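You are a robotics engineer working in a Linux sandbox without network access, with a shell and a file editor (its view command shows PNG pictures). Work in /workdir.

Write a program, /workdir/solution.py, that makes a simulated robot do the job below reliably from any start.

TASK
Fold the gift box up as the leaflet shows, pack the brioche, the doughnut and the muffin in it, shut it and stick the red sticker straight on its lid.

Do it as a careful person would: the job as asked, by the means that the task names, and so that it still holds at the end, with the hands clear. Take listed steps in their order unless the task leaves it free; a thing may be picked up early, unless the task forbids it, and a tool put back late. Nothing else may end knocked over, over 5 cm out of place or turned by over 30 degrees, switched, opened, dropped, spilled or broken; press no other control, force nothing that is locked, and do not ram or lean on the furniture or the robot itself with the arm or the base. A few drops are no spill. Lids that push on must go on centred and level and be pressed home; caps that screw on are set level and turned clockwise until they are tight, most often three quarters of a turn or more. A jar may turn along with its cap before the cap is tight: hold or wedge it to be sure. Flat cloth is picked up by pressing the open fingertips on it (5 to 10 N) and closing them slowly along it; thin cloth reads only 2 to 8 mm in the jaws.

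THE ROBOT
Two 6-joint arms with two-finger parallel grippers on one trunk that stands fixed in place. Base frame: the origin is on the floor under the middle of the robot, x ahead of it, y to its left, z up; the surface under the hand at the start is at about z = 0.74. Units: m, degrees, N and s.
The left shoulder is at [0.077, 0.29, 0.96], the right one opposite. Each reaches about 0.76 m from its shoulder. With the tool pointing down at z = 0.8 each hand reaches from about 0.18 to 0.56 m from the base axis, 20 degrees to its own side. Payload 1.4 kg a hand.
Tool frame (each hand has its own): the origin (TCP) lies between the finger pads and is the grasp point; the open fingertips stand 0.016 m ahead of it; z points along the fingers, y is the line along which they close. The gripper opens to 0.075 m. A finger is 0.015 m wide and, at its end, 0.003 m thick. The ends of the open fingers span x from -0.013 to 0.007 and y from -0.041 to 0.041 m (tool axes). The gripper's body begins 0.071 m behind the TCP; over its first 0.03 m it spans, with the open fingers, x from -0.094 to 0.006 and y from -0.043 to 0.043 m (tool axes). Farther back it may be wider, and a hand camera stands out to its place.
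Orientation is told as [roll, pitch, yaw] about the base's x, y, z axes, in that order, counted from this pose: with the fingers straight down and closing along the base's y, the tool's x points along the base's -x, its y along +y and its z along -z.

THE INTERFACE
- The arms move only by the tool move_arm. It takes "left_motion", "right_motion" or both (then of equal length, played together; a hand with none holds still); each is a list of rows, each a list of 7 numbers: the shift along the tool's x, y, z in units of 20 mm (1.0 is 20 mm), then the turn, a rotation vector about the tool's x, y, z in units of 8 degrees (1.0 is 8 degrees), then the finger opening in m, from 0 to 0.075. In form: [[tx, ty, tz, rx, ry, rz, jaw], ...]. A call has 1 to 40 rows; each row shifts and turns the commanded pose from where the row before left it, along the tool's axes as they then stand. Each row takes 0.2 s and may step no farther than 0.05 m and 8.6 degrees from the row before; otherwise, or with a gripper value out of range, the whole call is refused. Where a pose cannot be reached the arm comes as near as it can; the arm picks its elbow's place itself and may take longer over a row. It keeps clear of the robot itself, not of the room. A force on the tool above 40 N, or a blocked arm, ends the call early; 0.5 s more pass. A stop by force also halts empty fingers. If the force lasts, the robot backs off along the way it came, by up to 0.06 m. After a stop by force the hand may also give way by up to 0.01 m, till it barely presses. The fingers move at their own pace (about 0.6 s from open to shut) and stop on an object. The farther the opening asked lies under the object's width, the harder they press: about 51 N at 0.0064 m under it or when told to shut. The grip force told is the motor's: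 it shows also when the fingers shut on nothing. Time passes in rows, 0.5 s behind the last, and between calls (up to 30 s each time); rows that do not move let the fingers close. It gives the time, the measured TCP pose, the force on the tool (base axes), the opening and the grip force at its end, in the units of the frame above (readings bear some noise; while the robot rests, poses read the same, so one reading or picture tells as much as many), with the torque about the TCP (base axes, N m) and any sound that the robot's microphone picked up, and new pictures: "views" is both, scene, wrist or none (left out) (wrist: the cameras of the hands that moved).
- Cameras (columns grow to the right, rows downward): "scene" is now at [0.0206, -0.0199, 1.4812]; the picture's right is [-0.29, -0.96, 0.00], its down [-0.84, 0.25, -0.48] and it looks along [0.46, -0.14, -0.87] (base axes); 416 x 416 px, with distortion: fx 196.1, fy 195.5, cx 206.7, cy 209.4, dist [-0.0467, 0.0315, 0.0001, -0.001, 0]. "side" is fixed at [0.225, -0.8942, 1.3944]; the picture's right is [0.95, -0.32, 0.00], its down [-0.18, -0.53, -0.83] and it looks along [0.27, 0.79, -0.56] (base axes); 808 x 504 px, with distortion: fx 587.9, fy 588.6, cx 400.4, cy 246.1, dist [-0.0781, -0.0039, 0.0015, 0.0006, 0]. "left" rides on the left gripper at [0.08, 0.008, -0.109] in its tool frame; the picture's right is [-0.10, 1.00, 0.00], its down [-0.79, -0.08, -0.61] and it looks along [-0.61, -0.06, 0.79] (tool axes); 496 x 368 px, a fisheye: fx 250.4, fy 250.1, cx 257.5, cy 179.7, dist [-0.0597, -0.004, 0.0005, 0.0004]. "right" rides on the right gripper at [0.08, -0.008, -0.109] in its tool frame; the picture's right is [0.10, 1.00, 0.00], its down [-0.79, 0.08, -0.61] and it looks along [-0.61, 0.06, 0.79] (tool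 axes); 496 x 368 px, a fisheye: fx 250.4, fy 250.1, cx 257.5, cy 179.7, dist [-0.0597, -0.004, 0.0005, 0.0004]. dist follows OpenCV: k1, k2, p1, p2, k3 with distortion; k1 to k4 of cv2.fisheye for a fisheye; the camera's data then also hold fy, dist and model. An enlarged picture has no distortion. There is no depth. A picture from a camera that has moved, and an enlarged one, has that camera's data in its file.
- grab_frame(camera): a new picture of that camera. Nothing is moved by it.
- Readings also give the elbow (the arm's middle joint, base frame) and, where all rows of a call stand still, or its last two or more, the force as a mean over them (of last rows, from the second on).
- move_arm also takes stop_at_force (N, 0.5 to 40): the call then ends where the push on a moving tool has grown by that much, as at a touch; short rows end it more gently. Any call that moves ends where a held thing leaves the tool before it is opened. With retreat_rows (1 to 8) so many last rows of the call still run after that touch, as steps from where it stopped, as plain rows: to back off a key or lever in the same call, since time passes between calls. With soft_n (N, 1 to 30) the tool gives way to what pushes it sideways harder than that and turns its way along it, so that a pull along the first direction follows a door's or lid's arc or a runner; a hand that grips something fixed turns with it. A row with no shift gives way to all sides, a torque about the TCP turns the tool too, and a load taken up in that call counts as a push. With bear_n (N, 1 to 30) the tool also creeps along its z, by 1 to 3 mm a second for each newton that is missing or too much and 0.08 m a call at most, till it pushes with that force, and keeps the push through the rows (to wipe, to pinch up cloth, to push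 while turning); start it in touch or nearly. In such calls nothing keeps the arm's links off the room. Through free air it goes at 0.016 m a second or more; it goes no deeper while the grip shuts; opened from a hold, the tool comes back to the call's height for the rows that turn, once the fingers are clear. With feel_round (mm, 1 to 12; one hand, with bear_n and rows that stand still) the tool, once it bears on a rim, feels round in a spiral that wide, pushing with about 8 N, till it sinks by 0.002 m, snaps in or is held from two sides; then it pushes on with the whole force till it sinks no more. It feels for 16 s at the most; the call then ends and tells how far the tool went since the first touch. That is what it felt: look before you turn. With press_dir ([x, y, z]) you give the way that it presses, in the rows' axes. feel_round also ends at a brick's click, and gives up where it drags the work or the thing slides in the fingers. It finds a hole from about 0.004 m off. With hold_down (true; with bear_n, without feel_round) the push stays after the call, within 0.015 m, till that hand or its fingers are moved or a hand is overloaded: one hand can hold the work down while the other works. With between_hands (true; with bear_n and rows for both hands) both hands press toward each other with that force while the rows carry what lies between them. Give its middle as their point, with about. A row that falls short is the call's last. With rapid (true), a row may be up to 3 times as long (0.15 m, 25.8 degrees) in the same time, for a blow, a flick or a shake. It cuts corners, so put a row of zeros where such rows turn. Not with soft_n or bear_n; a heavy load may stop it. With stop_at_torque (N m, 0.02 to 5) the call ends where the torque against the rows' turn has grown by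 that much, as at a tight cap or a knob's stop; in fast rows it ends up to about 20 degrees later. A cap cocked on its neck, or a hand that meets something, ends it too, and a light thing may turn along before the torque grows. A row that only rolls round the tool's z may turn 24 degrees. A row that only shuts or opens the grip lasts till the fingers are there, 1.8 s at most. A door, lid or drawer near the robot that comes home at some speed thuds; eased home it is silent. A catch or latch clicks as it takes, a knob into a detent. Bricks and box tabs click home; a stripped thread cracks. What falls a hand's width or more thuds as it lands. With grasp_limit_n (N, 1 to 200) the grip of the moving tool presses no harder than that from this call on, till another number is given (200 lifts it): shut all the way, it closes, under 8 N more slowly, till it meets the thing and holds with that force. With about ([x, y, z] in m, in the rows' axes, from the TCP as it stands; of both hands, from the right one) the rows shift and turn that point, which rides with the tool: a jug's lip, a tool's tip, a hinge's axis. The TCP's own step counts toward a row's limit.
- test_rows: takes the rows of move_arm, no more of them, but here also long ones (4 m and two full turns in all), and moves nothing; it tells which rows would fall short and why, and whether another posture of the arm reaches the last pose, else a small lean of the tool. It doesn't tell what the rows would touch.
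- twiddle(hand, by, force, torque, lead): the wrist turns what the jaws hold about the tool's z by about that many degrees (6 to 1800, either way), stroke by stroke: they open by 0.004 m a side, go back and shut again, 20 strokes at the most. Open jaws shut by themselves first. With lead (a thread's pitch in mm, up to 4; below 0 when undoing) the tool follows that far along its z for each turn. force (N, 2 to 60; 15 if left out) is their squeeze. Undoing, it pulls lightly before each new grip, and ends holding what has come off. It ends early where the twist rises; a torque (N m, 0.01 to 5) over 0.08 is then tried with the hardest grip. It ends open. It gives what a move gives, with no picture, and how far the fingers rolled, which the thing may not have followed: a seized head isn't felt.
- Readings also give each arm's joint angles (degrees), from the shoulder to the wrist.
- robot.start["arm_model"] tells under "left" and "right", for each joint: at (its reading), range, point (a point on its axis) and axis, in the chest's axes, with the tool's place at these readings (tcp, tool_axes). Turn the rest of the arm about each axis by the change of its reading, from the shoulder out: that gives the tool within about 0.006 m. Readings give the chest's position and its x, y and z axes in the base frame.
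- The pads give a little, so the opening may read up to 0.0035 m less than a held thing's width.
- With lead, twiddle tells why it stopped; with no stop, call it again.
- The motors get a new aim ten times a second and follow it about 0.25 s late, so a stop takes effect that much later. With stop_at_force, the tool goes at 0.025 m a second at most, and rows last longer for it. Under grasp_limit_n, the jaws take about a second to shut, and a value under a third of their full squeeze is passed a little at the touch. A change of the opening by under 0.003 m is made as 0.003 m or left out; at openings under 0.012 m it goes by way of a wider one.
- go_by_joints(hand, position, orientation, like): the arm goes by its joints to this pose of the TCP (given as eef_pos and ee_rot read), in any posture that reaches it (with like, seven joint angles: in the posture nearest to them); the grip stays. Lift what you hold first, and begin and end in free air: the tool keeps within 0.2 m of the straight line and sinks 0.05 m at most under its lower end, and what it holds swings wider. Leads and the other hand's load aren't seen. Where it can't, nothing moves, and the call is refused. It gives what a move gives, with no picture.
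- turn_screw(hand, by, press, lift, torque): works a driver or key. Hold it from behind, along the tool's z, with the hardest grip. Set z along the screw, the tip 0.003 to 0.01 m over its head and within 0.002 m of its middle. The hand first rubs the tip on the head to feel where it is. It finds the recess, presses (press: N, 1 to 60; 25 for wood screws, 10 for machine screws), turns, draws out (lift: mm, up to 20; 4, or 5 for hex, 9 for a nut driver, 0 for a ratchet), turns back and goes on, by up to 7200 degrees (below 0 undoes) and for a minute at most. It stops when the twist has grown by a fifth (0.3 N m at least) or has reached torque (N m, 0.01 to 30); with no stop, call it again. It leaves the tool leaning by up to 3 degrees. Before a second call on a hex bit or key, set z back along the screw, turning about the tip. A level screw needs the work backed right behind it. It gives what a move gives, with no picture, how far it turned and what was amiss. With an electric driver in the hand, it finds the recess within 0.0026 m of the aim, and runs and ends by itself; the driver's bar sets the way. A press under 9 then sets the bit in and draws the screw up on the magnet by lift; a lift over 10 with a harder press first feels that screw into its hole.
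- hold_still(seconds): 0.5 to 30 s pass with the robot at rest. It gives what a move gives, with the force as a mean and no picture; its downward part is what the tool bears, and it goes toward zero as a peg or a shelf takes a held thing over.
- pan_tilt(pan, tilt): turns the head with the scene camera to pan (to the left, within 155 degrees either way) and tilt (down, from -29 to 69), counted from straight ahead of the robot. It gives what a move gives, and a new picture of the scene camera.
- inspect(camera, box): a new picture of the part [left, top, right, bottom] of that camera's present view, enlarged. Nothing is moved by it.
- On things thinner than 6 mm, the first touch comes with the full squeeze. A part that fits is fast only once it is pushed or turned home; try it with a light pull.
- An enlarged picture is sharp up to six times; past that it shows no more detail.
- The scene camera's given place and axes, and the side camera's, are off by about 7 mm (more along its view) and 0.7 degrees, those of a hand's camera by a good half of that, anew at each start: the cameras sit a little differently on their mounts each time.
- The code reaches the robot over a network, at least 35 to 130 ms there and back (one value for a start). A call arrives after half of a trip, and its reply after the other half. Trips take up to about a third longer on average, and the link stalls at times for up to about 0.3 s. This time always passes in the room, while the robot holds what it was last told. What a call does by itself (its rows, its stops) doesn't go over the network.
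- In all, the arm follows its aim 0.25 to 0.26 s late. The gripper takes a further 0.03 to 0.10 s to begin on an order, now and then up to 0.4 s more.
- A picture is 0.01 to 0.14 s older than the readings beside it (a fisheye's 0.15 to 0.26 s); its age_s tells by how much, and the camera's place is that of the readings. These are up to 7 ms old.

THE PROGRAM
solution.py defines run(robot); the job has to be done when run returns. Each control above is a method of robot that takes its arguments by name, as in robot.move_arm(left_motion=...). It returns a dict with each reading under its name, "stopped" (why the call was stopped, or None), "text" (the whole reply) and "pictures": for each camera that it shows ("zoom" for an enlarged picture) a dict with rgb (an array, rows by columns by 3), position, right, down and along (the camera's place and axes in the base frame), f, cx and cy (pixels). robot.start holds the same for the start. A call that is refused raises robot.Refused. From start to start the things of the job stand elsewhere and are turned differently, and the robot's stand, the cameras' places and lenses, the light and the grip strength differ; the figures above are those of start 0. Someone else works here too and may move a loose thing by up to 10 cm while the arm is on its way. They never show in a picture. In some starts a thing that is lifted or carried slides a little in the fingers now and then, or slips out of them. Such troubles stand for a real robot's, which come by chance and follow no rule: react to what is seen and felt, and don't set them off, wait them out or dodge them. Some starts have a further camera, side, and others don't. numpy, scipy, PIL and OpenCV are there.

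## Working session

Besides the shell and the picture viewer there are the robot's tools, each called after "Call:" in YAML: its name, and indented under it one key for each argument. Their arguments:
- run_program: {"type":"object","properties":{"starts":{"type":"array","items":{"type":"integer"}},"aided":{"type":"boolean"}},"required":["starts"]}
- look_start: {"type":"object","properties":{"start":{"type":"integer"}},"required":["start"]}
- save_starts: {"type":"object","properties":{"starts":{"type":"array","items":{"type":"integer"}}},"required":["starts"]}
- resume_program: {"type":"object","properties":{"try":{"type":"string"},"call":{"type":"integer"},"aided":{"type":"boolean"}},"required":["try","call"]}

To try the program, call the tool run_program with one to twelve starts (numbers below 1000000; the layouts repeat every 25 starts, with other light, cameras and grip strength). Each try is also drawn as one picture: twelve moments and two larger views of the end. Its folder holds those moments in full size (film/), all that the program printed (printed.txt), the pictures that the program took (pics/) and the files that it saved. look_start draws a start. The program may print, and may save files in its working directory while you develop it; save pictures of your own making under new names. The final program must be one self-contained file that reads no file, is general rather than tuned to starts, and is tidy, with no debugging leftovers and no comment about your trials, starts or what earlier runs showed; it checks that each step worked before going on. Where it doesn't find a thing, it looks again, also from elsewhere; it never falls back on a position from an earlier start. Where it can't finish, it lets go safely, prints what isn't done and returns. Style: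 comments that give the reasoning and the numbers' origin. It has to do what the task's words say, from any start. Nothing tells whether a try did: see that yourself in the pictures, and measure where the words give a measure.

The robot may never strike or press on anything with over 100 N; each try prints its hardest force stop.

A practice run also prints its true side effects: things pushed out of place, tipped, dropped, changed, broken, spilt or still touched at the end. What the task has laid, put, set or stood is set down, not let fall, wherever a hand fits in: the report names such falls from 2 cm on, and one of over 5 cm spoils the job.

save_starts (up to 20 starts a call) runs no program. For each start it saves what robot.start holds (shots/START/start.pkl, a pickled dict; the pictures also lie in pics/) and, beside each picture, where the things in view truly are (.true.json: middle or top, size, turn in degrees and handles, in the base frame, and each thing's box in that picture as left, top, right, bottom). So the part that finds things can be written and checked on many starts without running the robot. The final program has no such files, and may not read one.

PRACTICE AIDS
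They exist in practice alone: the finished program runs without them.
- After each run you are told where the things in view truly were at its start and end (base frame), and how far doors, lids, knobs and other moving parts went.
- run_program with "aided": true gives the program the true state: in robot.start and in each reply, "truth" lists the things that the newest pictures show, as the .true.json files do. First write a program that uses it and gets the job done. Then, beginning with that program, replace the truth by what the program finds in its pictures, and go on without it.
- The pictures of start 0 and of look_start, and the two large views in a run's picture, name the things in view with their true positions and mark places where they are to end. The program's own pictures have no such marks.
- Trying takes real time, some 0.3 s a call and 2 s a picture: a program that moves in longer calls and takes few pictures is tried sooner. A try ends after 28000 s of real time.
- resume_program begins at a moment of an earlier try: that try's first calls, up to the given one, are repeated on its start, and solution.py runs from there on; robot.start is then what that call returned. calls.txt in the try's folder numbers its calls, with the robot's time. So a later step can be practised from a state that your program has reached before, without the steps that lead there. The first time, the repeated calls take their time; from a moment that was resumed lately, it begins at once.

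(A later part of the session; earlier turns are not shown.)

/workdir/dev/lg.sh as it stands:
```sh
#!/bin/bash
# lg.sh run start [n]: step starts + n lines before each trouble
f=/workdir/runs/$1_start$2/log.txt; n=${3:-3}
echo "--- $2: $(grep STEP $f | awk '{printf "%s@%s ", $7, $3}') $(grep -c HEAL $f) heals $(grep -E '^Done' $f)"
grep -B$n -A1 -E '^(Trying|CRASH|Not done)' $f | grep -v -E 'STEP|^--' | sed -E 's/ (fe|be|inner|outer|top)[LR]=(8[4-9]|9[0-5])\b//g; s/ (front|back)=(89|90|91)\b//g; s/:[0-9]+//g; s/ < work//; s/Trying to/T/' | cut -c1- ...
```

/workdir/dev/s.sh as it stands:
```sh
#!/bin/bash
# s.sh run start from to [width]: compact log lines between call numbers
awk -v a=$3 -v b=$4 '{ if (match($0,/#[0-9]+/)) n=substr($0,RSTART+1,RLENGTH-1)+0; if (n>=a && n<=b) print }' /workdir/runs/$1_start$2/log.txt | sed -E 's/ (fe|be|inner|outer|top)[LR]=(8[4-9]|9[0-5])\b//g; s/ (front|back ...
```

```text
truly, at the start (base frame, m): gift box middle [0.443, -0.08, 0.741], turned -80.0 degrees; brioche middle [0.345, 0.195, 0.757]; gift box inside top [0.447, -0.08, 0.742], turned -80.0 degrees; doughnut middle [0.436, 0.196, 0.758]; muffin middle [0.525, 0.192, 0.758]; red sticker middle [0.502, -0.349, 0.815], turned -129.0 degrees; gift box left inner wall middle [0.407, 0.121, 0.741], turned to 0.0 degrees (shut 90.0, open 0.0); gift box left front ear middle [0.342, 0.04, 0.741], turned to -0.0 degrees (shut 90.0, open 0.0); gift box left wall top middle [0.412, 0.091, 0.741], turned to 0.0 degrees (shut 90.0, open 0.0); gift box left outer wall middle [0.418, 0.062, 0.741], turned to 0.0 degrees (shut 90.0, open 0.0); gift box left back ear middle [0.496, 0.067, 0.741], turned to 0.0 degrees (shut 90.0, open 0.0); gift box front wall middle [0.364, -0.094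, 0.741], turned to 0.0 degrees (shut 90.0, open 0.0); gift box left lid wing middle [0.578, 0.074, 0.741], turned to 0.0 degrees (shut 90.0, open 0.0); label feeder middle [0.539, -0.379, 0.777], turned -129.0 degrees; gift box right front ear middle [0.389, -0.228, 0.741], turned to -0.0 degrees (shut 90.0, open 0.0); cocoa bun packet middle [0.405, -0.74, 0.819], turned -90.0 degrees
truly, at the end (base frame, m): gift box middle [0.372, 0.073, 0.741], turned -107.0 degrees; brioche middle [0.554, 0.258, 0.757]; gift box inside top [0.375, 0.071, 0.742], turned -107.0 degrees; doughnut middle [0.66, 0.265, 0.758]; muffin middle [0.525, 0.192, 0.758]; red sticker middle [0.502, -0.349, 0.815], turned -129.0 degrees; gift box left wall top middle [0.415, 0.217, 0.787], turned to 42.8 degrees (shut 90.0, open 0.0); gift box left front ear middle [0.367, 0.193, 0.773], turned to 87.5 degrees (shut 90.0, open 0.0); gift box left inner wall middle [0.407, 0.191, 0.797], turned to 69.0 degrees (shut 90.0, open 0.0); label feeder middle [0.539, -0.379, 0.777], turned -129.0 degrees; gift box left outer wall middle [0.41, 0.2, 0.763], turned to 51.3 degrees (shut 90.0, open 0.0); gift box left lid wing middle [0.474, 0.176, 0.848], turned to 1.2 degrees (shut 90.0, open 0.0); gift box left back ear middle [0.437, 0.173, 0.771], turned to 86.1 degrees (shut 90.0, open 0.0); gift box right inner wall middle [0.313, -0.123, 0.743], turned to 0.5 degrees (shut 90.0, open 0.0); gift box right lid wing middle [0.4, -0.07, 0.848], turned to 1.0 degrees (shut 90.0, open 0.0); gift box front wall middle [0.313, 0.09, 0.767], turned to 71.3 degrees (shut 90.0, open 0.0)
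truly, parts that move: gift box left inner wall turns from 90 (shut) to 0 (open) degrees: 0 at the start, 0 to 120 on the way, 69 at the end; gift box left front ear turns from 90 (shut) to 0 (open) degrees: -0 at the start, -0 to 159.7 on the way, 87.5 at the end; gift box left wall top turns from 90 (shut) to 0 (open) degrees: 0 at the start, 0 to 82.4 on the way, 42.8 at the end; gift box left outer wall turns from 90 (shut) to 0 (open) degrees: 0 at the start, 0 to 91.6 on the way, 51.3 at the end; gift box left back ear turns from 90 (shut) to 0 (open) degrees: 0 at the start, 0 to 154.5 on the way, 86.1 at the end; gift box front wall turns from 90 (shut) to 0 (open) degrees: 0 at the start, 0 to 123.7 on the way, 71.3 at the end; gift box left lid wing turns from 90 (shut) to 0 (open) degrees: 0 at the start, 0 to 1.4 on the way, 1.2 at the end; gift box right front ear turns from 90 (shut) to 0 (open) degrees: -0 at the start, -2.1 to 0.8 on the way, -1.1 at the end

start 7: the program ran to its end; ended at 610 s after 406 calls; force stops 2, the hardest at 40 N; side effects: none; picture: runs/075_start7/film.png
truly, at the start (base frame, m): gift box middle [0.316, -0.031, 0.741], turned -139.0 degrees; brioche middle [0.245, 0.195, 0.757]; gift box inside top [0.318, -0.034, 0.742], turned -139.0 degrees; doughnut middle [0.336, 0.196, 0.758]; muffin middle [0.425, 0.192, 0.758]; red sticker middle [0.429, -0.406, 0.815], turned -129.0 degrees; gift box left front ear middle [0.366, 0.117, 0.741], turned to -0.0 degrees (shut 90.0, open 0.0); gift box front wall middle [0.263, 0.029, 0.741], turned to 0.0 degrees (shut 90.0, open 0.0); gift box left outer wall middle [0.424, 0.064, 0.741], turned to 0.0 degrees (shut 90.0, open 0.0); gift box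 left wall top middle [0.447, 0.084, 0.741], turned to 0.0 degrees (shut 90.0, open 0.0); gift box left inner wall middle [0.469, 0.103, 0.741], turned to 0.0 degrees (shut 90.0, open 0.0); label feeder middle [0.466, -0.437, 0.777], turned -129.0 degrees; gift box left back ear middle [0.47, 0.0, 0.741], turned to 0.0 degrees (shut 90.0, open 0.0); gift box back wall middle [0.368, -0.091, 0.741], turned to -0.0 degrees (shut 90.0, open 0.0); gift box right lid wing middle [0.325, -0.236, 0.741], turned to 0.0 degrees (shut 90.0, open 0.0); gift box right front ear middle [0.162, -0.062, 0.741], turned to -0.0 degrees (shut 90.0, open 0.0)
truly, at the end (base frame, m): gift box middle [0.363, -0.095, 0.741], turned -122.0 degrees; brioche middle [0.245, 0.195, 0.757]; gift box inside top [0.367, -0.098, 0.742], turned -122.0 degrees; doughnut middle [0.336, 0.196, 0.758]; muffin middle [0.425, 0.192, 0.758]; red sticker middle [0.429, -0.406, 0.815], turned -129.0 degrees; gift box right lid wing middle [0.353, -0.24, 0.848], turned to 0.7 degrees (shut 90.0, open 0.0); label feeder middle [0.466, -0.437, 0.777], turned -129.0 degrees; gift box right back ear middle [0.339, -0.24, 0.767], turned to 0.2 degrees (shut 90.0, open 0.0); gift box right inner wall middle [0.256, -0.269, 0.743], turned to 0.9 degrees (shut 90.0, open 0.0); gift box right wall top middle [0.271, -0.243, 0.742], turned to 1.1 degrees (shut 90.0, open 0.0); gift box right outer wall middle [0.287, -0.218, 0.741], turned to 0.5 degrees (shut 90.0, open 0.0); gift box tuck flap middle [0.43, -0.137, 0.922], turned to 0.6 degrees (shut 90.0, open 0.0); gift box right front ear middle [0.243, -0.181, 0.767], turned to 0.0 degrees (shut 90.0, open 0.0); gift box lid middle [0.421, -0.131, 0.847],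 turned to 0.3 degrees (shut 90.0, open 0.0); cocoa bun packet middle [0.305, -0.74, 0.819], turned -90.0 degrees
truly, parts that move: gift box left front ear turns from 90 (shut) to 0 (open) degrees: -0 at the start, -0.8 to 165 on the way, 87.5 at the end; gift box front wall turns from 90 (shut) to 0 (open) degrees: 0 at the start, 0 to 134.4 on the way, 78.1 at the end; gift box left outer wall turns from 90 (shut) to 0 (open) degrees: 0 at the start, -4.3 to 90.5 on the way, 51.9 at the end; gift box left wall top turns from 90 (shut) to 0 (open) degrees: 0 at the start, -0.1 to 83 on the way, 43.7 at the end; gift box left inner wall turns from 90 (shut) to 0 (open) degrees: 0 at the start, 0 to 120.5 on the way, 67.2 at the end; gift box left back ear turns from 90 (shut) to 0 (open) degrees: 0 at the start, -3.1 to 160.8 on the way, 86.7 at the end; gift box back wall turns from 90 (shut) to 0 (open) degrees: -0 at the start, -0 to 142.7 on the way, 81.5 at the end; gift box right lid wing turns from 90 (shut) to 0 (open) degrees: 0 at the start, 0 to 0.8 on the way, 0.7 at the end

start 8: the program ran to its end; ended at 635 s after 424 calls; force stops 1, the hardest at 40 N; side effects: none; picture: runs/075_start8/film.png
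truly, at the start (base frame, m): gift box middle [0.447, -0.003, 0.741], turned -161.0 degrees; brioche middle [0.295, 0.245, 0.757]; gift box inside top [0.449, -0.007, 0.742], turned -161.0 degrees; doughnut middle [0.386, 0.246, 0.758]; muffin middle [0.475, 0.242, 0.758]; red sticker middle [0.474, -0.385, 0.815], turned -127.0 degrees; gift box front wall middle [0.421, 0.072, 0.741], turned to 0.0 degrees (shut 90.0, open 0.0); label feeder middle [0.512, -0.414, 0.777], turned -127.0 degrees; cocoa bun packet middle [0.355, -0.69, 0.819], turned -90.0 degrees; gift box left front ear middle [0.55, 0.115, 0.741], turned to -0.0 degrees (shut 90.0, open 0.0); gift box right front ear middle [0.293, 0.027, 0.741], turned to -0.0 degrees (shut 90.0, open 0.0); sugared bun packet middle [0.445, -0.69, 0.819], turned -85.0 degrees; gift box right lid wing middle [0.378, -0.196, 0.741], turned to 0.0 degrees (shut 90.0, open 0.0); green label clip middle [0.26, -0.745, 0.777], turned -90.0 degrees; gift box left outer wall middle [0.583, 0.044, 0.741], turned to 0.0 degrees (shut 90.0, open 0.0); gift box right outer wall middle [0.311, -0.05, 0.741], turned to 0.0 degrees (shut 90.0, open 0.0)
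truly, at the end (base frame, m): gift box middle [0.403, -0.082, 0.741], turned -120.0 degrees; brioche middle [0.295, 0.245, 0.757]; gift box inside top [0.407, -0.084, 0.742], turned -120.0 degrees; doughnut middle [0.386, 0.246, 0.758]; muffin middle [0.475, 0.242, 0.758]; red sticker middle [0.474, -0.385, 0.815], turned -127.0 degrees; gift box right lid wing middle [0.396, -0.226, 0.848], turned to 1.2 degrees (shut 90.0, open 0.0); gift box right inner wall middle [0.301, -0.259, 0.743], turned to 1.2 degrees (shut 90.0, open 0.0); gift box right back ear middle [0.383, -0.228, 0.767], turned to 0.1 degrees (shut 90.0, open 0.0); gift box right wall top middle [0.316, -0.233, 0.741], turned to 1.1 degrees (shut 90.0, open 0.0); label feeder middle [0.512, -0.414, 0.777], turned -127.0 degrees; gift box right outer wall middle [0.331, -0.207, 0.741], turned to 0.4 degrees (shut 90.0, open 0.0); gift box right front ear middle [0.286, -0.171, 0.767], turned to -0.1 degrees (shut 90.0, open 0.0); cocoa bun packet middle [0.355, -0.69, 0.819], turned -90.0 degrees; gift box tuck flap middle [0.47, -0.121, 0.922], turned to 0.2 degrees (shut 90.0, open 0.0); sugared bun packet middle [0.445, -0.69, 0.819], turned -85.0 degrees
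truly, parts that move: gift box front wall turns from 90 (shut) to 0 (open) degrees: 0 at the start, -1.1 to 137 on the way, 79.6 at the end; gift box left front ear turns from 90 (shut) to 0 (open) degrees: -0 at the start, -2 to 157.8 on the way, 89.8 at the end; gift box right front ear turns from 90 (shut) to 0 (open) degrees: -0 at the start, -0.1 to 0.8 on the way, -0.1 at the end; gift box right lid wing turns from 90 (shut) to 0 (open) degrees: 0 at the start, 0 to 1.8 on the way, 1.2 at the end; gift box left outer wall turns from 90 (shut) to 0 (open) degrees: 0 at the start, -2.3 to 90.8 on the way, 51.9 at the end; gift box right outer wall turns from 90 (shut) to 0 (open) degrees: 0 at the start, 0 to 2.4 on the way, 0.4 at the end; gift box tuck flap turns from 90 (shut) to 0 (open) degrees: -0 at the start, -0 to 0.2 on the way, 0.2 at the end; gift box right back ear turns from 90 (shut) to 0 (open) degrees: 0 at the start, 0 to 1.6 on the way, 0.1 at the end

start 11: the program ran to its end; ended at 1052 s after 726 calls; force stops 1, the hardest at 40 N; side effects: none; picture: runs/075_start11/film.png
truly, at the start (base frame, m): gift box middle [0.482, -0.107, 0.741], turned -91.0 degrees; brioche middle [0.395, 0.195, 0.757]; gift box inside top [0.486, -0.107, 0.742], turned -91.0 degrees; doughnut middle [0.486, 0.196, 0.758]; muffin middle [0.575, 0.192, 0.758]; red sticker middle [0.468, -0.466, 0.815], turned -123.0 degrees; gift box left front ear middle [0.406, 0.03, 0.741], turned to -0.0 degrees (shut 90.0, open 0.0); gift box left inner wall middle [0.485, 0.097, 0.741], turned to 0.0 degrees (shut 90.0, open 0.0); gift box left wall top middle [0.484, 0.068, 0.741], turned to 0.0 degrees (shut 90.0, open 0.0); gift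 box left outer wall middle [0.484, 0.037, 0.741], turned to 0.0 degrees (shut 90.0, open 0.0); gift box front wall middle [0.402, -0.106, 0.741], turned to 0.0 degrees (shut 90.0, open 0.0); gift box left back ear middle [0.562, 0.028, 0.741], turned to 0.0 degrees (shut 90.0, open 0.0); label feeder middle [0.508, -0.492, 0.777], turned -123.0 degrees; gift box right front ear middle [0.402, -0.242, 0.741], turned to -0.0 degrees (shut 90.0, open 0.0); gift box right inner wall middle [0.479, -0.311, 0.741], turned to 0.0 degrees (shut 90.0, open 0.0); cocoa bun packet middle [0.455, -0.74, 0.819], turned -90.0 degrees
truly, at the end (base frame, m): gift box middle [0.337, -0.092, 0.741], turned -77.0 degrees; brioche middle [0.352, -0.168, 0.759]; gift box inside top [0.341, -0.091, 0.742], turned -77.0 degrees; doughnut middle [0.343, -0.104, 0.76]; muffin middle [0.337, -0.05, 0.76]; red sticker middle [0.468, -0.466, 0.815], turned -123.0 degrees; gift box right lid wing middle [0.356, -0.196, 0.809], turned to 94.7 degrees (shut 90.0, open 0.0); gift box right wall top middle [0.362, -0.203, 0.797], turned to 84.5 degrees (shut 90.0, open 0.0); label feeder middle [0.508, -0.492, 0.777], turned -123.0 degrees; gift box right outer wall middle [0.362, -0.205, 0.769], turned to 89.5 degrees (shut 90.0, open 0.0); gift box right inner wall middle [0.361, -0.2, 0.77], turned to 94.7 degrees (shut 90.0, open 0.0); gift box right back ear middle [0.39, -0.197, 0.767], turned to 89.5 degrees (shut 90.0, open 0.0); gift box tuck flap middle [0.28, -0.105, 0.849], turned to 44.4 degrees (shut 90.0, open 0.0); gift box lid middle [0.345, -0.09, 0.825], turned to 54.7 degrees (shut 90.0, open 0.0); gift box front wall middle [0.286, -0.104, 0.769], turned to 90.8 degrees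 (shut 90.0, open 0.0); cocoa bun packet middle [0.455, -0.74, 0.819], turned -90.0 degrees
truly, parts that move: gift box left front ear turns from 90 (shut) to 0 (open) degrees: -0 at the start, -2.5 to 168.5 on the way, 89.5 at the end; gift box left inner wall turns from 90 (shut) to 0 (open) degrees: 0 at the start, 0 to 105.5 on the way, 89.7 at the end; gift box left wall top turns from 90 (shut) to 0 (open) degrees: 0 at the start, -0.1 to 103.4 on the way, 90 at the end; gift box left outer wall turns from 90 (shut) to 0 (open) degrees: 0 at the start, -6 to 90.6 on the way, 89.5 at the end; gift box front wall turns from 90 (shut) to 0 (open) degrees: 0 at the start, 0 to 136.5 on the way, 90.8 at the end; gift box left back ear turns from 90 (shut) to 0 (open) degrees: 0 at the start, -1.8 to 172 on the way, 89.5 at the end; gift box right front ear turns from 90 (shut) to 0 (open) degrees: -0 at the start, -0 to 159.5 on the way, 89.5 at the end; gift box right inner wall turns from 90 (shut) to 0 (open) degrees: 0 at the start, 0 to 118.9 on the way, 94.7 at the end

start 13: the program ran to its end; ended at 672 s after 452 calls; force stops 1, the hardest at 40 N; side effects: none; picture: runs/075_start13/film.png
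truly, at the start (base frame, m): gift box middle [0.405, -0.119, 0.741], turned -118.0 degrees; brioche middle [0.345, 0.245, 0.757]; gift box inside top [0.408, -0.121, 0.742], turned -118.0 degrees; doughnut middle [0.436, 0.246, 0.758]; muffin middle [0.525, 0.242, 0.758]; red sticker middle [0.328, -0.447, 0.815], turned -60.0 degrees; label feeder middle [0.37, -0.424, 0.777], turned -60.0 degrees; gift box left front ear middle [0.399, 0.038, 0.741], turned to -0.0 degrees (shut 90.0, open 0.0); gift box right inner wall middle [0.309, -0.299, 0.741], turned to 0.0 degrees (shut 90.0, open 0.0); gift box front wall middle [0.334, -0.081, 0.741], turned to 0.0 degrees (shut 90.0, open 0.0); gift box right wall top middle [0.323, -0.273, 0.741], turned to 0.0 degrees (shut 90.0, open 0.0); cocoa bun packet middle [0.405, -0.69, 0.819], turned -90.0 degrees; gift box left outer wall middle [0.472, 0.008, 0.741], turned to 0.0 degrees (shut 90.0, open 0.0); gift box right outer wall middle [0.337, -0.246, 0.741], turned to 0.0 degrees (shut 90.0, open 0.0); gift box left wall top middle [0.486, 0.035, 0.741], turned to 0.0 degrees (shut 90.0, open 0.0); gift box right back ear middle [0.41, -0.276, 0.741], turned to 0.0 degrees (shut 90.0, open 0.0)
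truly, at the end (base frame, m): gift box middle [0.38, -0.137, 0.741], turned -121.0 degrees; brioche middle [0.345, 0.245, 0.757]; gift box inside top [0.383, -0.139, 0.742], turned -121.0 degrees; doughnut middle [0.636, 0.313, 0.758]; muffin middle [0.525, 0.242, 0.758]; red sticker middle [0.328, -0.447, 0.815], turned -60.0 degrees; gift box right lid wing middle [0.371, -0.282, 0.848], turned to 1.2 degrees (shut 90.0, open 0.0); label feeder middle [0.37, -0.424, 0.777], turned -60.0 degrees; gift box right inner wall middle [0.275, -0.312, 0.743], turned to 1.0 degrees (shut 90.0, open 0.0); gift box right back ear middle [0.357, -0.283, 0.767], turned to 0.6 degrees (shut 90.0, open 0.0); gift box right wall top middle [0.29, -0.287, 0.742], turned to 1.2 degrees (shut 90.0, open 0.0); gift box right outer wall middle [0.306, -0.261, 0.741], turned to 0.8 degrees (shut 90.0, open 0.0); gift box right front ear middle [0.261, -0.225, 0.767], turned to 0.2 degrees (shut 90.0, open 0.0); gift box tuck flap middle [0.446, -0.177, 0.922], turned to 0.3 degrees (shut 90.0, open 0.0); gift box lid middle [0.437, -0.172, 0.847], turned to 0.7 degrees (shut 90.0, open 0.0); cocoa bun packet middle [0.405, -0.69, 0.819], turned -90.0 degrees
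truly, parts that move: gift box left front ear turns from 90 (shut) to 0 (open) degrees: -0 at the start, -0.9 to 164.7 on the way, 89.7 at the end; gift box right inner wall turns from 90 (shut) to 0 (open) degrees: 0 at the start, 0 to 1.1 on the way, 1 at the end; gift box front wall turns from 90 (shut) to 0 (open) degrees: 0 at the start, 0 to 136.8 on the way, 80 at the end; gift box right wall top turns from 90 (shut) to 0 (open) degrees: 0 at the start, -0.1 to 4 on the way, 1.2 at the end; gift box left outer wall turns from 90 (shut) to 0 (open) degrees: 0 at the start, -3.9 to 90.5 on the way, 51.9 at the end; gift box right outer wall turns from 90 (shut) to 0 (open) degrees: 0 at the start, 0 to 2.2 on the way, 0.8 at the end; gift box left wall top turns from 90 (shut) to 0 (open) degrees: 0 at the start, -0.4 to 74.3 on the way, 39.7 at the end; gift box right back ear turns from 90 (shut) to 0 (open) degrees: 0 at the start, 0 to 1.3 on the way, 0.6 at the end

start 15: the program ran to its end; ended at 635 s after 432 calls; force stops 0; side effects: none; picture: runs/075_start15/film.png
truly, at the start (base frame, m): gift box middle [0.464, -0.205, 0.741], turned -120.0 degrees; brioche middle [0.395, 0.145, 0.757]; gift box inside top [0.467, -0.207, 0.742], turned -120.0 degrees; doughnut middle [0.486, 0.146, 0.758]; muffin middle [0.575, 0.142, 0.758]; red sticker middle [0.352, -0.507, 0.815], turned -78.0 degrees; gift box right front ear middle [0.327, -0.283, 0.741], turned to -0.0 degrees (shut 90.0, open 0.0); gift box right outer wall middle [0.391, -0.329, 0.741], turned to 0.0 degrees (shut 90.0, open 0.0); gift box right wall top middle [0.376, -0.355, 0.741], turned to 0.0 degrees (shut 90.0, open 0.0); gift box front wall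 middle [0.395, -0.164, 0.741], turned to 0.0 degrees (shut 90.0, open 0.0); gift box right inner wall middle [0.361, -0.381, 0.741], turned to 0.0 degrees (shut 90.0, open 0.0); gift box right back ear middle [0.463, -0.362, 0.741], turned to 0.0 degrees (shut 90.0, open 0.0); gift box left front ear middle [0.465, -0.048, 0.741], turned to -0.0 degrees (shut 90.0, open 0.0); gift box back wall middle [0.533, -0.245, 0.741], turned to -0.0 degrees (shut 90.0, open 0.0); label feeder middle [0.399, -0.497, 0.777], turned -78.0 degrees; gift box left wall top middle [0.552, -0.054, 0.741], turned to 0.0 degrees (shut 90.0, open 0.0)
truly, at the end (base frame, m): gift box middle [0.404, -0.119, 0.741], turned -120.0 degrees; brioche middle [0.395, 0.145, 0.757]; gift box inside top [0.407, -0.121, 0.742], turned -120.0 degrees; doughnut middle [0.359, 0.233, 0.758]; muffin middle [0.684, 0.216, 0.758]; red sticker middle [0.352, -0.507, 0.815], turned -78.0 degrees; gift box right lid wing middle [0.398, -0.264, 0.848], turned to 1.2 degrees (shut 90.0, open 0.0); label feeder middle [0.399, -0.497, 0.777], turned -78.0 degrees; gift box right inner wall middle [0.302, -0.296, 0.743], turned to 1.2 degrees (shut 90.0, open 0.0); gift box right wall top middle [0.317, -0.27, 0.741], turned to 1.2 degrees (shut 90.0, open 0.0); gift box right back ear middle [0.384, -0.265, 0.767], turned to 0.2 degrees (shut 90.0, open 0.0); gift box right front ear middle [0.287, -0.209, 0.767], turned to -0.2 degrees (shut 90.0, open 0.0); gift box right outer wall middle [0.332, -0.244, 0.741], turned to 0.4 degrees (shut 90.0, open 0.0); gift box tuck flap middle [0.471, -0.158, 0.922], turned to 0.4 degrees (shut 90.0, open 0.0); gift box lid middle [0.462, -0.153, 0.847], turned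 to 0.4 degrees (shut 90.0, open 0.0); gift box back wall middle [0.452, -0.147, 0.769], turned to 81.7 degrees (shut 90.0, open 0.0)
truly, parts that move: gift box right front ear turns from 90 (shut) to 0 (open) degrees: -0 at the start, -0.2 to 1 on the way, -0.2 at the end; gift box right outer wall turns from 90 (shut) to 0 (open) degrees: 0 at the start, 0 to 2.6 on the way, 0.4 at the end; gift box right wall top turns from 90 (shut) to 0 (open) degrees: 0 at the start, 0 to 2.4 on the way, 1.2 at the end; gift box front wall turns from 90 (shut) to 0 (open) degrees: 0 at the start, 0 to 136.5 on the way, 79.3 at the end; gift box right inner wall turns from 90 (shut) to 0 (open) degrees: 0 at the start, 0 to 1.3 on the way, 1.2 at the end; gift box right back ear turns from 90 (shut) to 0 (open) degrees: 0 at the start, 0 to 2.1 on the way, 0.2 at the end; gift box left front ear turns from 90 (shut) to 0 (open) degrees: -0 at the start, -2.5 to 162.9 on the way, 89.5 at the end; gift box back wall turns from 90 (shut) to 0 (open) degrees: -0 at the start, -0 to 143 on the way, 81.7 at the end

start 17: the program ran to its end; ended at 1080 s after 701 calls; force stops 1, the hardest at 40 N; side effects: none; picture: runs/075_start17/film.png
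truly, at the start (base frame, m): gift box middle [0.411, -0.009, 0.741], turned -72.0 degrees; brioche middle [0.345, 0.245, 0.757]; gift box inside top [0.415, -0.008, 0.742], turned -72.0 degrees; doughnut middle [0.436, 0.246, 0.758]; muffin middle [0.525, 0.242, 0.758]; red sticker middle [0.496, -0.321, 0.815], turned -111.0 degrees; gift box right front ear middle [0.378, -0.162, 0.741], turned to -0.0 degrees (shut 90.0, open 0.0); gift box front wall middle [0.335, -0.033, 0.741], turned to 0.0 degrees (shut 90.0, open 0.0); gift box right outer wall middle [0.455, -0.146, 0.741], turned to 0.0 degrees (shut 90.0, open 0.0); gift box left inner wall middle [0.35, 0.186, 0.741], turned to 0.0 degrees (shut 90.0, open 0.0); gift box left wall top middle [0.359, 0.157, 0.741], turned to 0.0 degrees (shut 90.0, open 0.0); gift box left front ear middle [0.296, 0.097, 0.741], turned to -0.0 degrees (shut 90.0, open 0.0); gift box left outer wall middle [0.368, 0.128, 0.741], turned to 0.0 degrees (shut 90.0, open 0.0); gift box right wall top middle [0.464, -0.175, 0.741], turned to 0.0 degrees (shut 90.0, open 0.0); gift box right inner wall middle [0.473, -0.204, 0.741], turned to 0.0 degrees (shut 90.0, open 0.0); gift box left back ear middle [0.445, 0.144, 0.741], turned to 0.0 degrees (shut 90.0, open 0.0)
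truly, at the end (base frame, m): gift box middle [0.365, 0.005, 0.741], turned -80.0 degrees; brioche middle [0.375, -0.067, 0.759]; gift box inside top [0.368, 0.006, 0.742], turned -80.0 degrees; doughnut middle [0.369, -0.008, 0.76]; muffin middle [0.352, 0.046, 0.76]; red sticker middle [0.36, 0.0, 0.796], turned -79.0 degrees; label feeder middle [0.54, -0.338, 0.777], turned -111.0 degrees; cocoa bun packet middle [0.405, -0.69, 0.819], turned -90.0 degrees; gift box left wall top middle [0.345, 0.117, 0.798], turned to 76.7 degrees (shut 90.0, open 0.0); gift box right wall top middle [0.384, -0.107, 0.797], turned to 93.6 degrees (shut 90.0, open 0.0); gift box left outer wall middle [0.344, 0.119, 0.769], turned to 89.6 degrees (shut 90.0, open 0.0); gift box left front ear middle [0.315, 0.112, 0.768], turned to 89.5 degrees (shut 90.0, open 0.0); gift box left inner wall middle [0.345, 0.114, 0.771], turned to 102.4 degrees (shut 90.0, open 0.0); green label clip middle [0.31, -0.745, 0.777], turned -90.0 degrees; gift box left back ear middle [0.373, 0.122, 0.767], turned to 89.5 degrees (shut 90.0, open 0.0); gift box left lid wing middle [0.346, 0.109, 0.774], turned to 95.0 degrees (shut 90.0, open 0.0)
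truly, parts that move: gift box right front ear turns from 90 (shut) to 0 (open) degrees: -0 at the start, -0.7 to 157.3 on the way, 89.4 at the end; gift box front wall turns from 90 (shut) to 0 (open) degrees: 0 at the start, -0.8 to 138.1 on the way, 88.1 at the end; gift box right outer wall turns from 90 (shut) to 0 (open) degrees: 0 at the start, 0 to 90.5 on the way, 89.5 at the end; gift box left inner wall turns from 90 (shut) to 0 (open) degrees: 0 at the start, -0.1 to 109.8 on the way, 102.4 at the end; gift box left wall top turns from 90 (shut) to 0 (open) degrees: 0 at the start, -0.2 to 87 on the way, 76.7 at the end; gift box left front ear turns from 90 (shut) to 0 (open) degrees: -0 at the start, -1.8 to 160.1 on the way, 89.5 at the end; gift box left outer wall turns from 90 (shut) to 0 (open) degrees: 0 at the start, -4 to 90.5 on the way, 89.6 at the end; gift box right wall top turns from 90 (shut) to 0 (open) degrees: 0 at the start, -0.1 to 103.5 on the way, 93.6 at the end

start 22: the program ran to its end; ended at 1121 s after 732 calls; force stops 0; side effects: none; picture: runs/075_start22/film.png
truly, at the start (base frame, m): gift box middle [0.377, 0.016, 0.741], turned -90.0 degrees; brioche middle [0.395, 0.245, 0.757]; gift box inside top [0.381, 0.016, 0.742], turned -90.0 degrees; doughnut middle [0.486, 0.246, 0.758]; muffin middle [0.575, 0.242, 0.758]; red sticker middle [0.497, -0.392, 0.815], turned -74.0 degrees; gift box left wall top middle [0.376, 0.19, 0.741], turned to 0.0 degrees (shut 90.0, open 0.0); gift box left inner wall middle [0.376, 0.22, 0.741], turned to 0.0 degrees (shut 90.0, open 0.0); gift box left outer wall middle [0.376, 0.16, 0.741], turned to 0.0 degrees (shut 90.0, open 0.0); gift box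 left front ear middle [0.298, 0.152, 0.741], turned to -0.0 degrees (shut 90.0, open 0.0); gift box left back ear middle [0.454, 0.152, 0.741], turned to 0.0 degrees (shut 90.0, open 0.0); gift box front wall middle [0.297, 0.015, 0.741], turned to -0.0 degrees (shut 90.0, open 0.0); gift box left lid wing middle [0.536, 0.145, 0.741], turned to 0.0 degrees (shut 90.0, open 0.0); gift box back wall middle [0.457, 0.016, 0.741], turned to -0.0 degrees (shut 90.0, open 0.0); label feeder middle [0.543, -0.379, 0.777], turned -74.0 degrees; cocoa bun packet middle [0.455, -0.69, 0.819], turned -90.0 degrees
truly, at the end (base frame, m): gift box middle [0.334, 0.069, 0.741], turned -97.0 degrees; brioche middle [0.336, 0.001, 0.756]; gift box inside top [0.338, 0.068, 0.742], turned -97.0 degrees; doughnut middle [0.339, 0.124, 0.76]; muffin middle [0.319, 0.058, 0.76]; red sticker middle [0.331, 0.072, 0.796], turned -96.0 degrees; gift box left wall top middle [0.347, 0.182, 0.797], turned to 87.7 degrees (shut 90.0, open 0.0); gift box left front ear middle [0.317, 0.185, 0.768], turned to 89.5 degrees (shut 90.0, open 0.0); gift box left outer wall middle [0.347, 0.184, 0.769], turned to 89.5 degrees (shut 90.0, open 0.0); gift box left inner wall middle [0.346, 0.179, 0.77], turned to 91.5 degrees (shut 90.0, open 0.0); gift box left lid wing middle [0.345, 0.174, 0.774], turned to 94.8 degrees (shut 90.0, open 0.0); label feeder middle [0.543, -0.379, 0.777], turned -74.0 degrees; gift box left back ear middle [0.375, 0.178, 0.767], turned to 89.5 degrees (shut 90.0, open 0.0); cocoa bun packet middle [0.455, -0.69, 0.819], turned -90.0 degrees; green label clip middle [0.36, -0.745, 0.777], turned -90.0 degrees; gift box lid middle [0.334, 0.069, 0.795], turned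 to 91.1 degrees (shut 90.0, open 0.0)
truly, parts that move: gift box left wall top turns from 90 (shut) to 0 (open) degrees: 0 at the start, -3 to 89.8 on the way, 87.7 at the end; gift box left inner wall turns from 90 (shut) to 0 (open) degrees: 0 at the start, -3.8 to 110.2 on the way, 91.5 at the end; gift box left outer wall turns from 90 (shut) to 0 (open) degrees: 0 at the start, 0 to 90.9 on the way, 89.5 at the end; gift box left front ear turns from 90 (shut) to 0 (open) degrees: -0 at the start, -1.8 to 161.7 on the way, 89.5 at the end; gift box left back ear turns from 90 (shut) to 0 (open) degrees: 0 at the start, 0 to 154.3 on the way, 89.5 at the end; gift box front wall turns from 90 (shut) to 0 (open) degrees: -0 at the start, -0.6 to 139.4 on the way, 89.2 at the end; gift box left lid wing turns from 90 (shut) to 0 (open) degrees: 0 at the start, 0 to 172 on the way, 94.8 at the end; gift box back wall turns from 90 (shut) to 0 (open) degrees: -0 at the start, -0.2 to 142.5 on the way, 91.2 at the end
```

```bash
cd /workdir; for s in 1 5 6 7 8 11 13 15 3 17 22; do dev/lg.sh 075 $s 0 150 | cut -c1-170; done
```

```text
--- 1: 0@0s 1@24s 1@107s 2@176s 2@408s 3@535s 3@754s 3@837s 3@925s  0 heals 
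T raise the front wall: an arm stopped: stopped in row 4 (right hand): the force on the tool passed its limit at 40 N (the readings are from after the
   at send < move < move < lift_front < raise_front front=10
T raise the back wall: the left hand does not have the base.
   at bend_back < raise_back front=44 back=30 feL=-3
T build the side walls: the left side does not click home.
   at build_side < build_sides front=87 back=80 innerL=74 outerL=52 topL=36 feR=-4
T build the side walls: the left side does not click home.
   at build_side < build_sides front=86 back=80 innerL=75 outerL=52 topL=36 feR=-4
T build the side walls: the left side does not click home.
   at build_side < build_sides back=80 innerL=75 outerL=52 topL=36 feR=-4
--- 5: 0@0s 1@22s 1@218s 1@245s 1@272s  0 heals 
T raise the front wall: the right hand cannot reach.
   at joints_for < rows_to < move < move < lift_front < raise_front front=7
T raise the front wall: the right camera does not find the box in its place.
   at look < approach < slide < slide_to < raise_front front=7
T raise the front wall: the right camera does not find the box in its place.
   at look < approach < slide < slide_to < raise_front front=7
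--- 6: 0@0s 1@26s 2@198s 3@325s 3@481s 3@553s 3@625s  0 heals 
T build the side walls: the left side does not click home.
   at build_side < build_sides front=85 back=82 innerL=67 outerL=60 topL=42
T build the side walls: the left side does not click home.
   at build_side < build_sides front=86 back=82 innerL=69 outerL=52 topL=43
T build the side walls: the left side does not click home.
   at build_side < build_sides front=87 back=82 innerL=69 outerL=52 topL=43
--- 7: 0@0s 1@23s 2@147s 3@278s 3@455s 3@530s 3@610s  0 heals 
T build the side walls: the left side does not click home.
   at build_side < build_sides back=82 innerL=64 outerL=52 topL=46
T build the side walls: the left side does not click home.
   at build_side < build_sides back=82 innerL=67 outerL=52 topL=44
T build the side walls: the left side does not click home.
   at build_side < build_sides front=88 back=82 innerL=67 outerL=52 topL=44
--- 8: 0@0s 1@24s 2@167s 3@306s 3@481s 3@557s 3@636s  0 heals 
T build the side walls: the left side does not click home.
   at build_side < build_sides front=87 back=82 innerL=69 outerL=52 topL=41
T build the side walls: the left side does not click home.
   at build_side < build_sides front=87 back=82 innerL=70 outerL=52 topL=42
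T build the side walls: the left side does not click home.
   at build_side < build_sides front=86 back=82 innerL=70 outerL=52 topL=42
--- 11: 0@0s 1@26s 2@161s 2@183s 3@304s 4@606s 5@715s 5@837s 6@888s 6@924s 6@1002s 6@1051s  0 heals 
T raise the back wall: an arm stopped: stopped in row 1 (left hand): the arm was blocked (hand on something outside); the commanded pose is now the me
   at send < move < move < settle < slide < slide_to < raise_back front=66
T bend the lid's wings: the lid's wings do not stay bent.
   at bend_wings wingL=13 wingR=95
T shut the lid: the left hand cannot reach.
   at travel < approach < tuck_in < shut tuck=47 wingL=96 wingR=95
T shut the lid: the left hand cannot reach.
   at joints_for < rows_to < move < move < tuck_in < shut lid=54 tuck=46 wingL=96 wingR=95
T shut the lid: the lid does not stay shut.
   at shut lid=55 tuck=44 wingL=96 wingR=95
--- 13: 0@0s 1@27s 1@87s 2@158s 3@308s 3@493s 3@570s 3@672s  0 heals 
T raise the front wall: an arm stopped: stopped in row 4 (right hand): the force on the tool passed its limit at 40 N (the readings are from after the
   at send < move < move < lift_front < raise_front front=9
T build the side walls: the left side does not click home.
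   at build_side < build_sides back=82 beL=81 innerL=68 outerL=52 topL=40
T build the side walls: the left side does not click home.
   at build_side < build_sides front=88 back=82 beL=81 innerL=71 outerL=52 topL=40
T build the side walls: the left side does not click home.
   at build_side < build_sides front=88 back=82 beL=81 innerL=72 outerL=52 topL=40
--- 15: 0@0s 1@16s 2@140s 3@281s 3@300s 3@553s 3@635s  0 heals 
T build the side walls: the right camera does not find the box in its place.
   at look < approach < hold < move_box < clamp < build_side < build_sides front=79 back=61
T build the side walls: the left side does not click home.
   at build_side < build_sides front=87 back=82 beL=82 innerL=69 outerL=52 topL=38
T build the side walls: the left side does not click home.
   at build_side < build_sides front=87 back=82 innerL=101 topL=44
--- 3: 0@0s 1@22s 1@204s 2@287s 3@446s 4@714s 4@808s 5@891s 6@1000s 7@1092s 7@1151s  2 heals Done.
T raise the front wall: an arm stopped: left hand out of reach, approached as far as the arm can: row 4 (row 4: the arm would meet the robot's body; s
   at send < move < slide < slide_to < raise_front front=8
T pack the pastries: the left camera does not find the box in its place.
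   at look < pack < pack_pastries
T stick the sticker on: the right camera does not find the box in its place.
   at look < approach < place_sticker < label lid=92 tuck=88 wingL=95 wingR=93
--- 17: 0@0s 1@26s 2@224s 3@352s 4@658s 5@767s 6@842s 6@935s 7@985s  0 heals Done.
T shut the lid: the lid does not stay shut.
   at shut front=88 lid=91 tuck=89 innerL=102 topL=77 wingL=95 wingR=94
--- 22: 0@0s 1@24s 2@316s 3@436s 4@720s 5@825s 6@900s 7@993s  0 heals Done.
```

```bash
cd /workdir
f() { n=$(grep -m1 ' up err' runs/075_start$1/log.txt | sed -E 's/^#([0-9]+).*/\1/'); echo == $1; dev/s.sh 075 $1 $((n-14)) $((n+$2)) 175 | sed -E 's/ (lid|wing.|tuck|outerR|topR|innerR)=-?[0-9]\b//g'; }; f 8 22; f 15 8; f 6 8
```

```text
== 8
241 carried [402. -80.] -30 err[0 0 -1] w=1.1 F[-1 -1 2] box[-1 -1 1] 1 front=87 back=82
250 tilted err[0 -2 0] w=1.1 F[0 1 1] box[-1 -4 17] 0 t6 front=87 back=80
252 under err[-3 1 -7] w=0.0 F[0 2 0] box[0 -4 1] 0 front=87 back=79 innerL=7 outerL=13 topL=8
254 up err[0 2 -8] w=48.2 F[0 1 -1] box[0 -4 1] 0 front=87 back=79 innerL=4 outerL=82 topL=4
#255 survey share 0.81 sd [0.4 0.4 2.6] moved [-1 -3 -1] off[-2 -2] -0.5 outerL=54(82)
260 over err[0 -1 -2] w=39.2 F[0 -1 0] box[0 0 1] 0 front=87 back=80 innerL=54 topL=70
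262 low err[5 3 8] w=25.5 F[1 -1 1] box[0 0 1] 0 front=87 back=80 topL=67
263 squeezed err[5 8 6] w=5.9 F[-1 2 1] box[0 0 1] 0 front=87 back=80 innerL=114 topL=66
264 rocked 0 err[4 4 -1] w=5.7 F[-1 -1 5] box[0 0 1] 0 front=87 back=81 innerL=115 topL=65
265 rocked -5 err[3 2 -1] w=6.2 F[-1 1 6] box[0 0 1] 0 front=87 back=81 innerL=114 topL=66
266 rocked -10 err[4 2 -1] w=7.5 F[-3 4 7] box[0 0 1] 0 front=87 back=82 innerL=112 topL=68
267 rocked -15 err[4 3 0] w=10.3 F[2 3 8] box[0 0 1] 0 front=87 back=82 innerL=109 topL=71
271 low err[2 7 5] w=26.4 F[1 1 0] box[0 0 1] 0 front=87 back=82 innerL=104 topL=60
272 squeezed err[1 7 4] w=5.5 F[0 0 2] box[0 0 1] 0 front=87 back=82 innerL=116 topL=64
273 rocked 0 err[0 4 -2] w=5.5 F[0 0 7] box[0 0 1] 0 front=87 back=82 innerL=117 topL=63
274 rocked -5 err[1 2 -1] w=5.7 F[1 1 8] box[0 0 1] 0 front=87 back=82 innerL=116 topL=64
275 rocked -10 err[0 3 -1] w=6.6 F[-3 5 9] box[0 0 1] 0 front=87 back=82 innerL=113 topL=67
276 rocked -15 err[0 4 -1] w=9.0 F[-5 8 10] box[0 0 1] 0 front=87 back=82 innerL=106 topL=74
== 15
316 tilted err[0 0 0] w=1.4 F[0 0 1] box[-3 -1 20] -2 t7 front=92 back=80 beL=81
318 under err[1 4 1] w=0.0 F[1 1 -1] box[-1 -2 1] -2 front=87 back=80 beL=81 innerL=6 outerL=12 topL=7
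320 up err[2 3 -1] w=48.4 F[0 1 0] box[-1 -2 1] -2 front=87 back=79 innerL=4 outerL=78 topL=5
#321 survey share 0.82 sd [0.4 0.3 2.6] moved [-2 -2 0] off[-7 12] 1.1 outerL=47(78)
326 over err[2 -2 -1] w=39.5 F[0 0 2] box[0 0 1] -1 front=87 back=80 innerL=58 topL=69
328 low err[1 1 4] w=24.9 F[0 -1 1] box[0 0 1] -1 front=87 back=80 innerL=102 topL=63
== 6
261 tilted err[0 0 1] w=1.3 F[0 0 3] box[-5 -2 15] 0 t6 front=86 back=80
263 under err[3 2 -2] w=0.0 F[0 2 0] box[-3 -2 1] 0 front=86 back=80 innerL=9 outerL=14 topL=9
265 up err[1 0 -2] w=48.3 F[1 1 0] box[-3 -2 1] 0 front=86 back=80 innerL=5 topL=12
#266 survey share 0.73 sd [0.5 0.4 2.7] moved [-2 -1 0] off[-5 -7] -0.6 outerL=71(86)
271 over err[-6 0 -5] w=39.7 F[0 0 1] box[0 0 1] 1 front=86 back=80 innerL=67 topL=66
273 low err[-6 3 -3] w=27.2 F[0 -1 0] box[0 0 1] 1 front=86 back=80 topL=66
```

```bash
cd /workdir; ls; wc -l src/*.py; cat dev/mk.sh; cat dev/lg.sh; cat dev/s.sh; cat dev/full.py; ls -d */ | head -50
```

```text
__pycache__
dev
mock
pics
runs
shots
solution.py
src
start0
   286 src/a_geometry.py
   389 src/b_vision.py
   237 src/c_hand.py
    76 src/c_station.py
   343 src/c_work.py
   254 src/d_move.py
   274 src/e_walls.py
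   181 src/f_sides.py
   204 src/g_lid.py
   132 src/h_sticker.py
    29 src/i_job.py
  2405 total
#!/bin/bash
cd /workdir; cat src/[a-z]_*.py dev/aid.py "$@" > solution.py; python3 -m py_compile solution.py
#!/bin/bash
# lg.sh run start [n]: step starts + n lines before each trouble
f=/workdir/runs/$1_start$2/log.txt; n=${3:-3}
echo "--- $2: $(grep STEP $f | awk '{printf "%s@%s ", $7, $3}') $(grep -c HEAL $f) heals $(grep -E '^Done' $f)"
grep -B$n -A1 -E '^(Trying|CRASH|Not done)' $f | grep -v -E 'STEP|^--' | sed -E 's/ (fe|be|inner|outer|top)[LR]=(8[4-9]|9[0-5])\b//g; s/ (front|back)=(89|90|91)\b//g; s/:[0-9]+//g; s/ < work//; s/Trying to/T/' | cut -c1-${4:-190}
#!/bin/bash
# s.sh run start from to [width]: compact log lines between call numbers
awk -v a=$3 -v b=$4 '{ if (match($0,/#[0-9]+/)) n=substr($0,RSTART+1,RLENGTH-1)+0; if (n>=a && n<=b) print }' /workdir/runs/$1_start$2/log.txt | sed -E 's/ (fe|be|inner|outer|top)[LR]=(8[4-9]|9[0-5])\b//g; s/ (front|back)=(89|90|91)\b//g; s/^#([0-9]+) [0-9]+s/\1/; s/.*heard: /   /; s/ t0//; s/ +/ /g' | cut -c1-${5:-150}
def experiment(j, L, R):
    j.tries = 3
    j.work()
__pycache__/
dev/
mock/
pics/
runs/
shots/
src/
start0/
```

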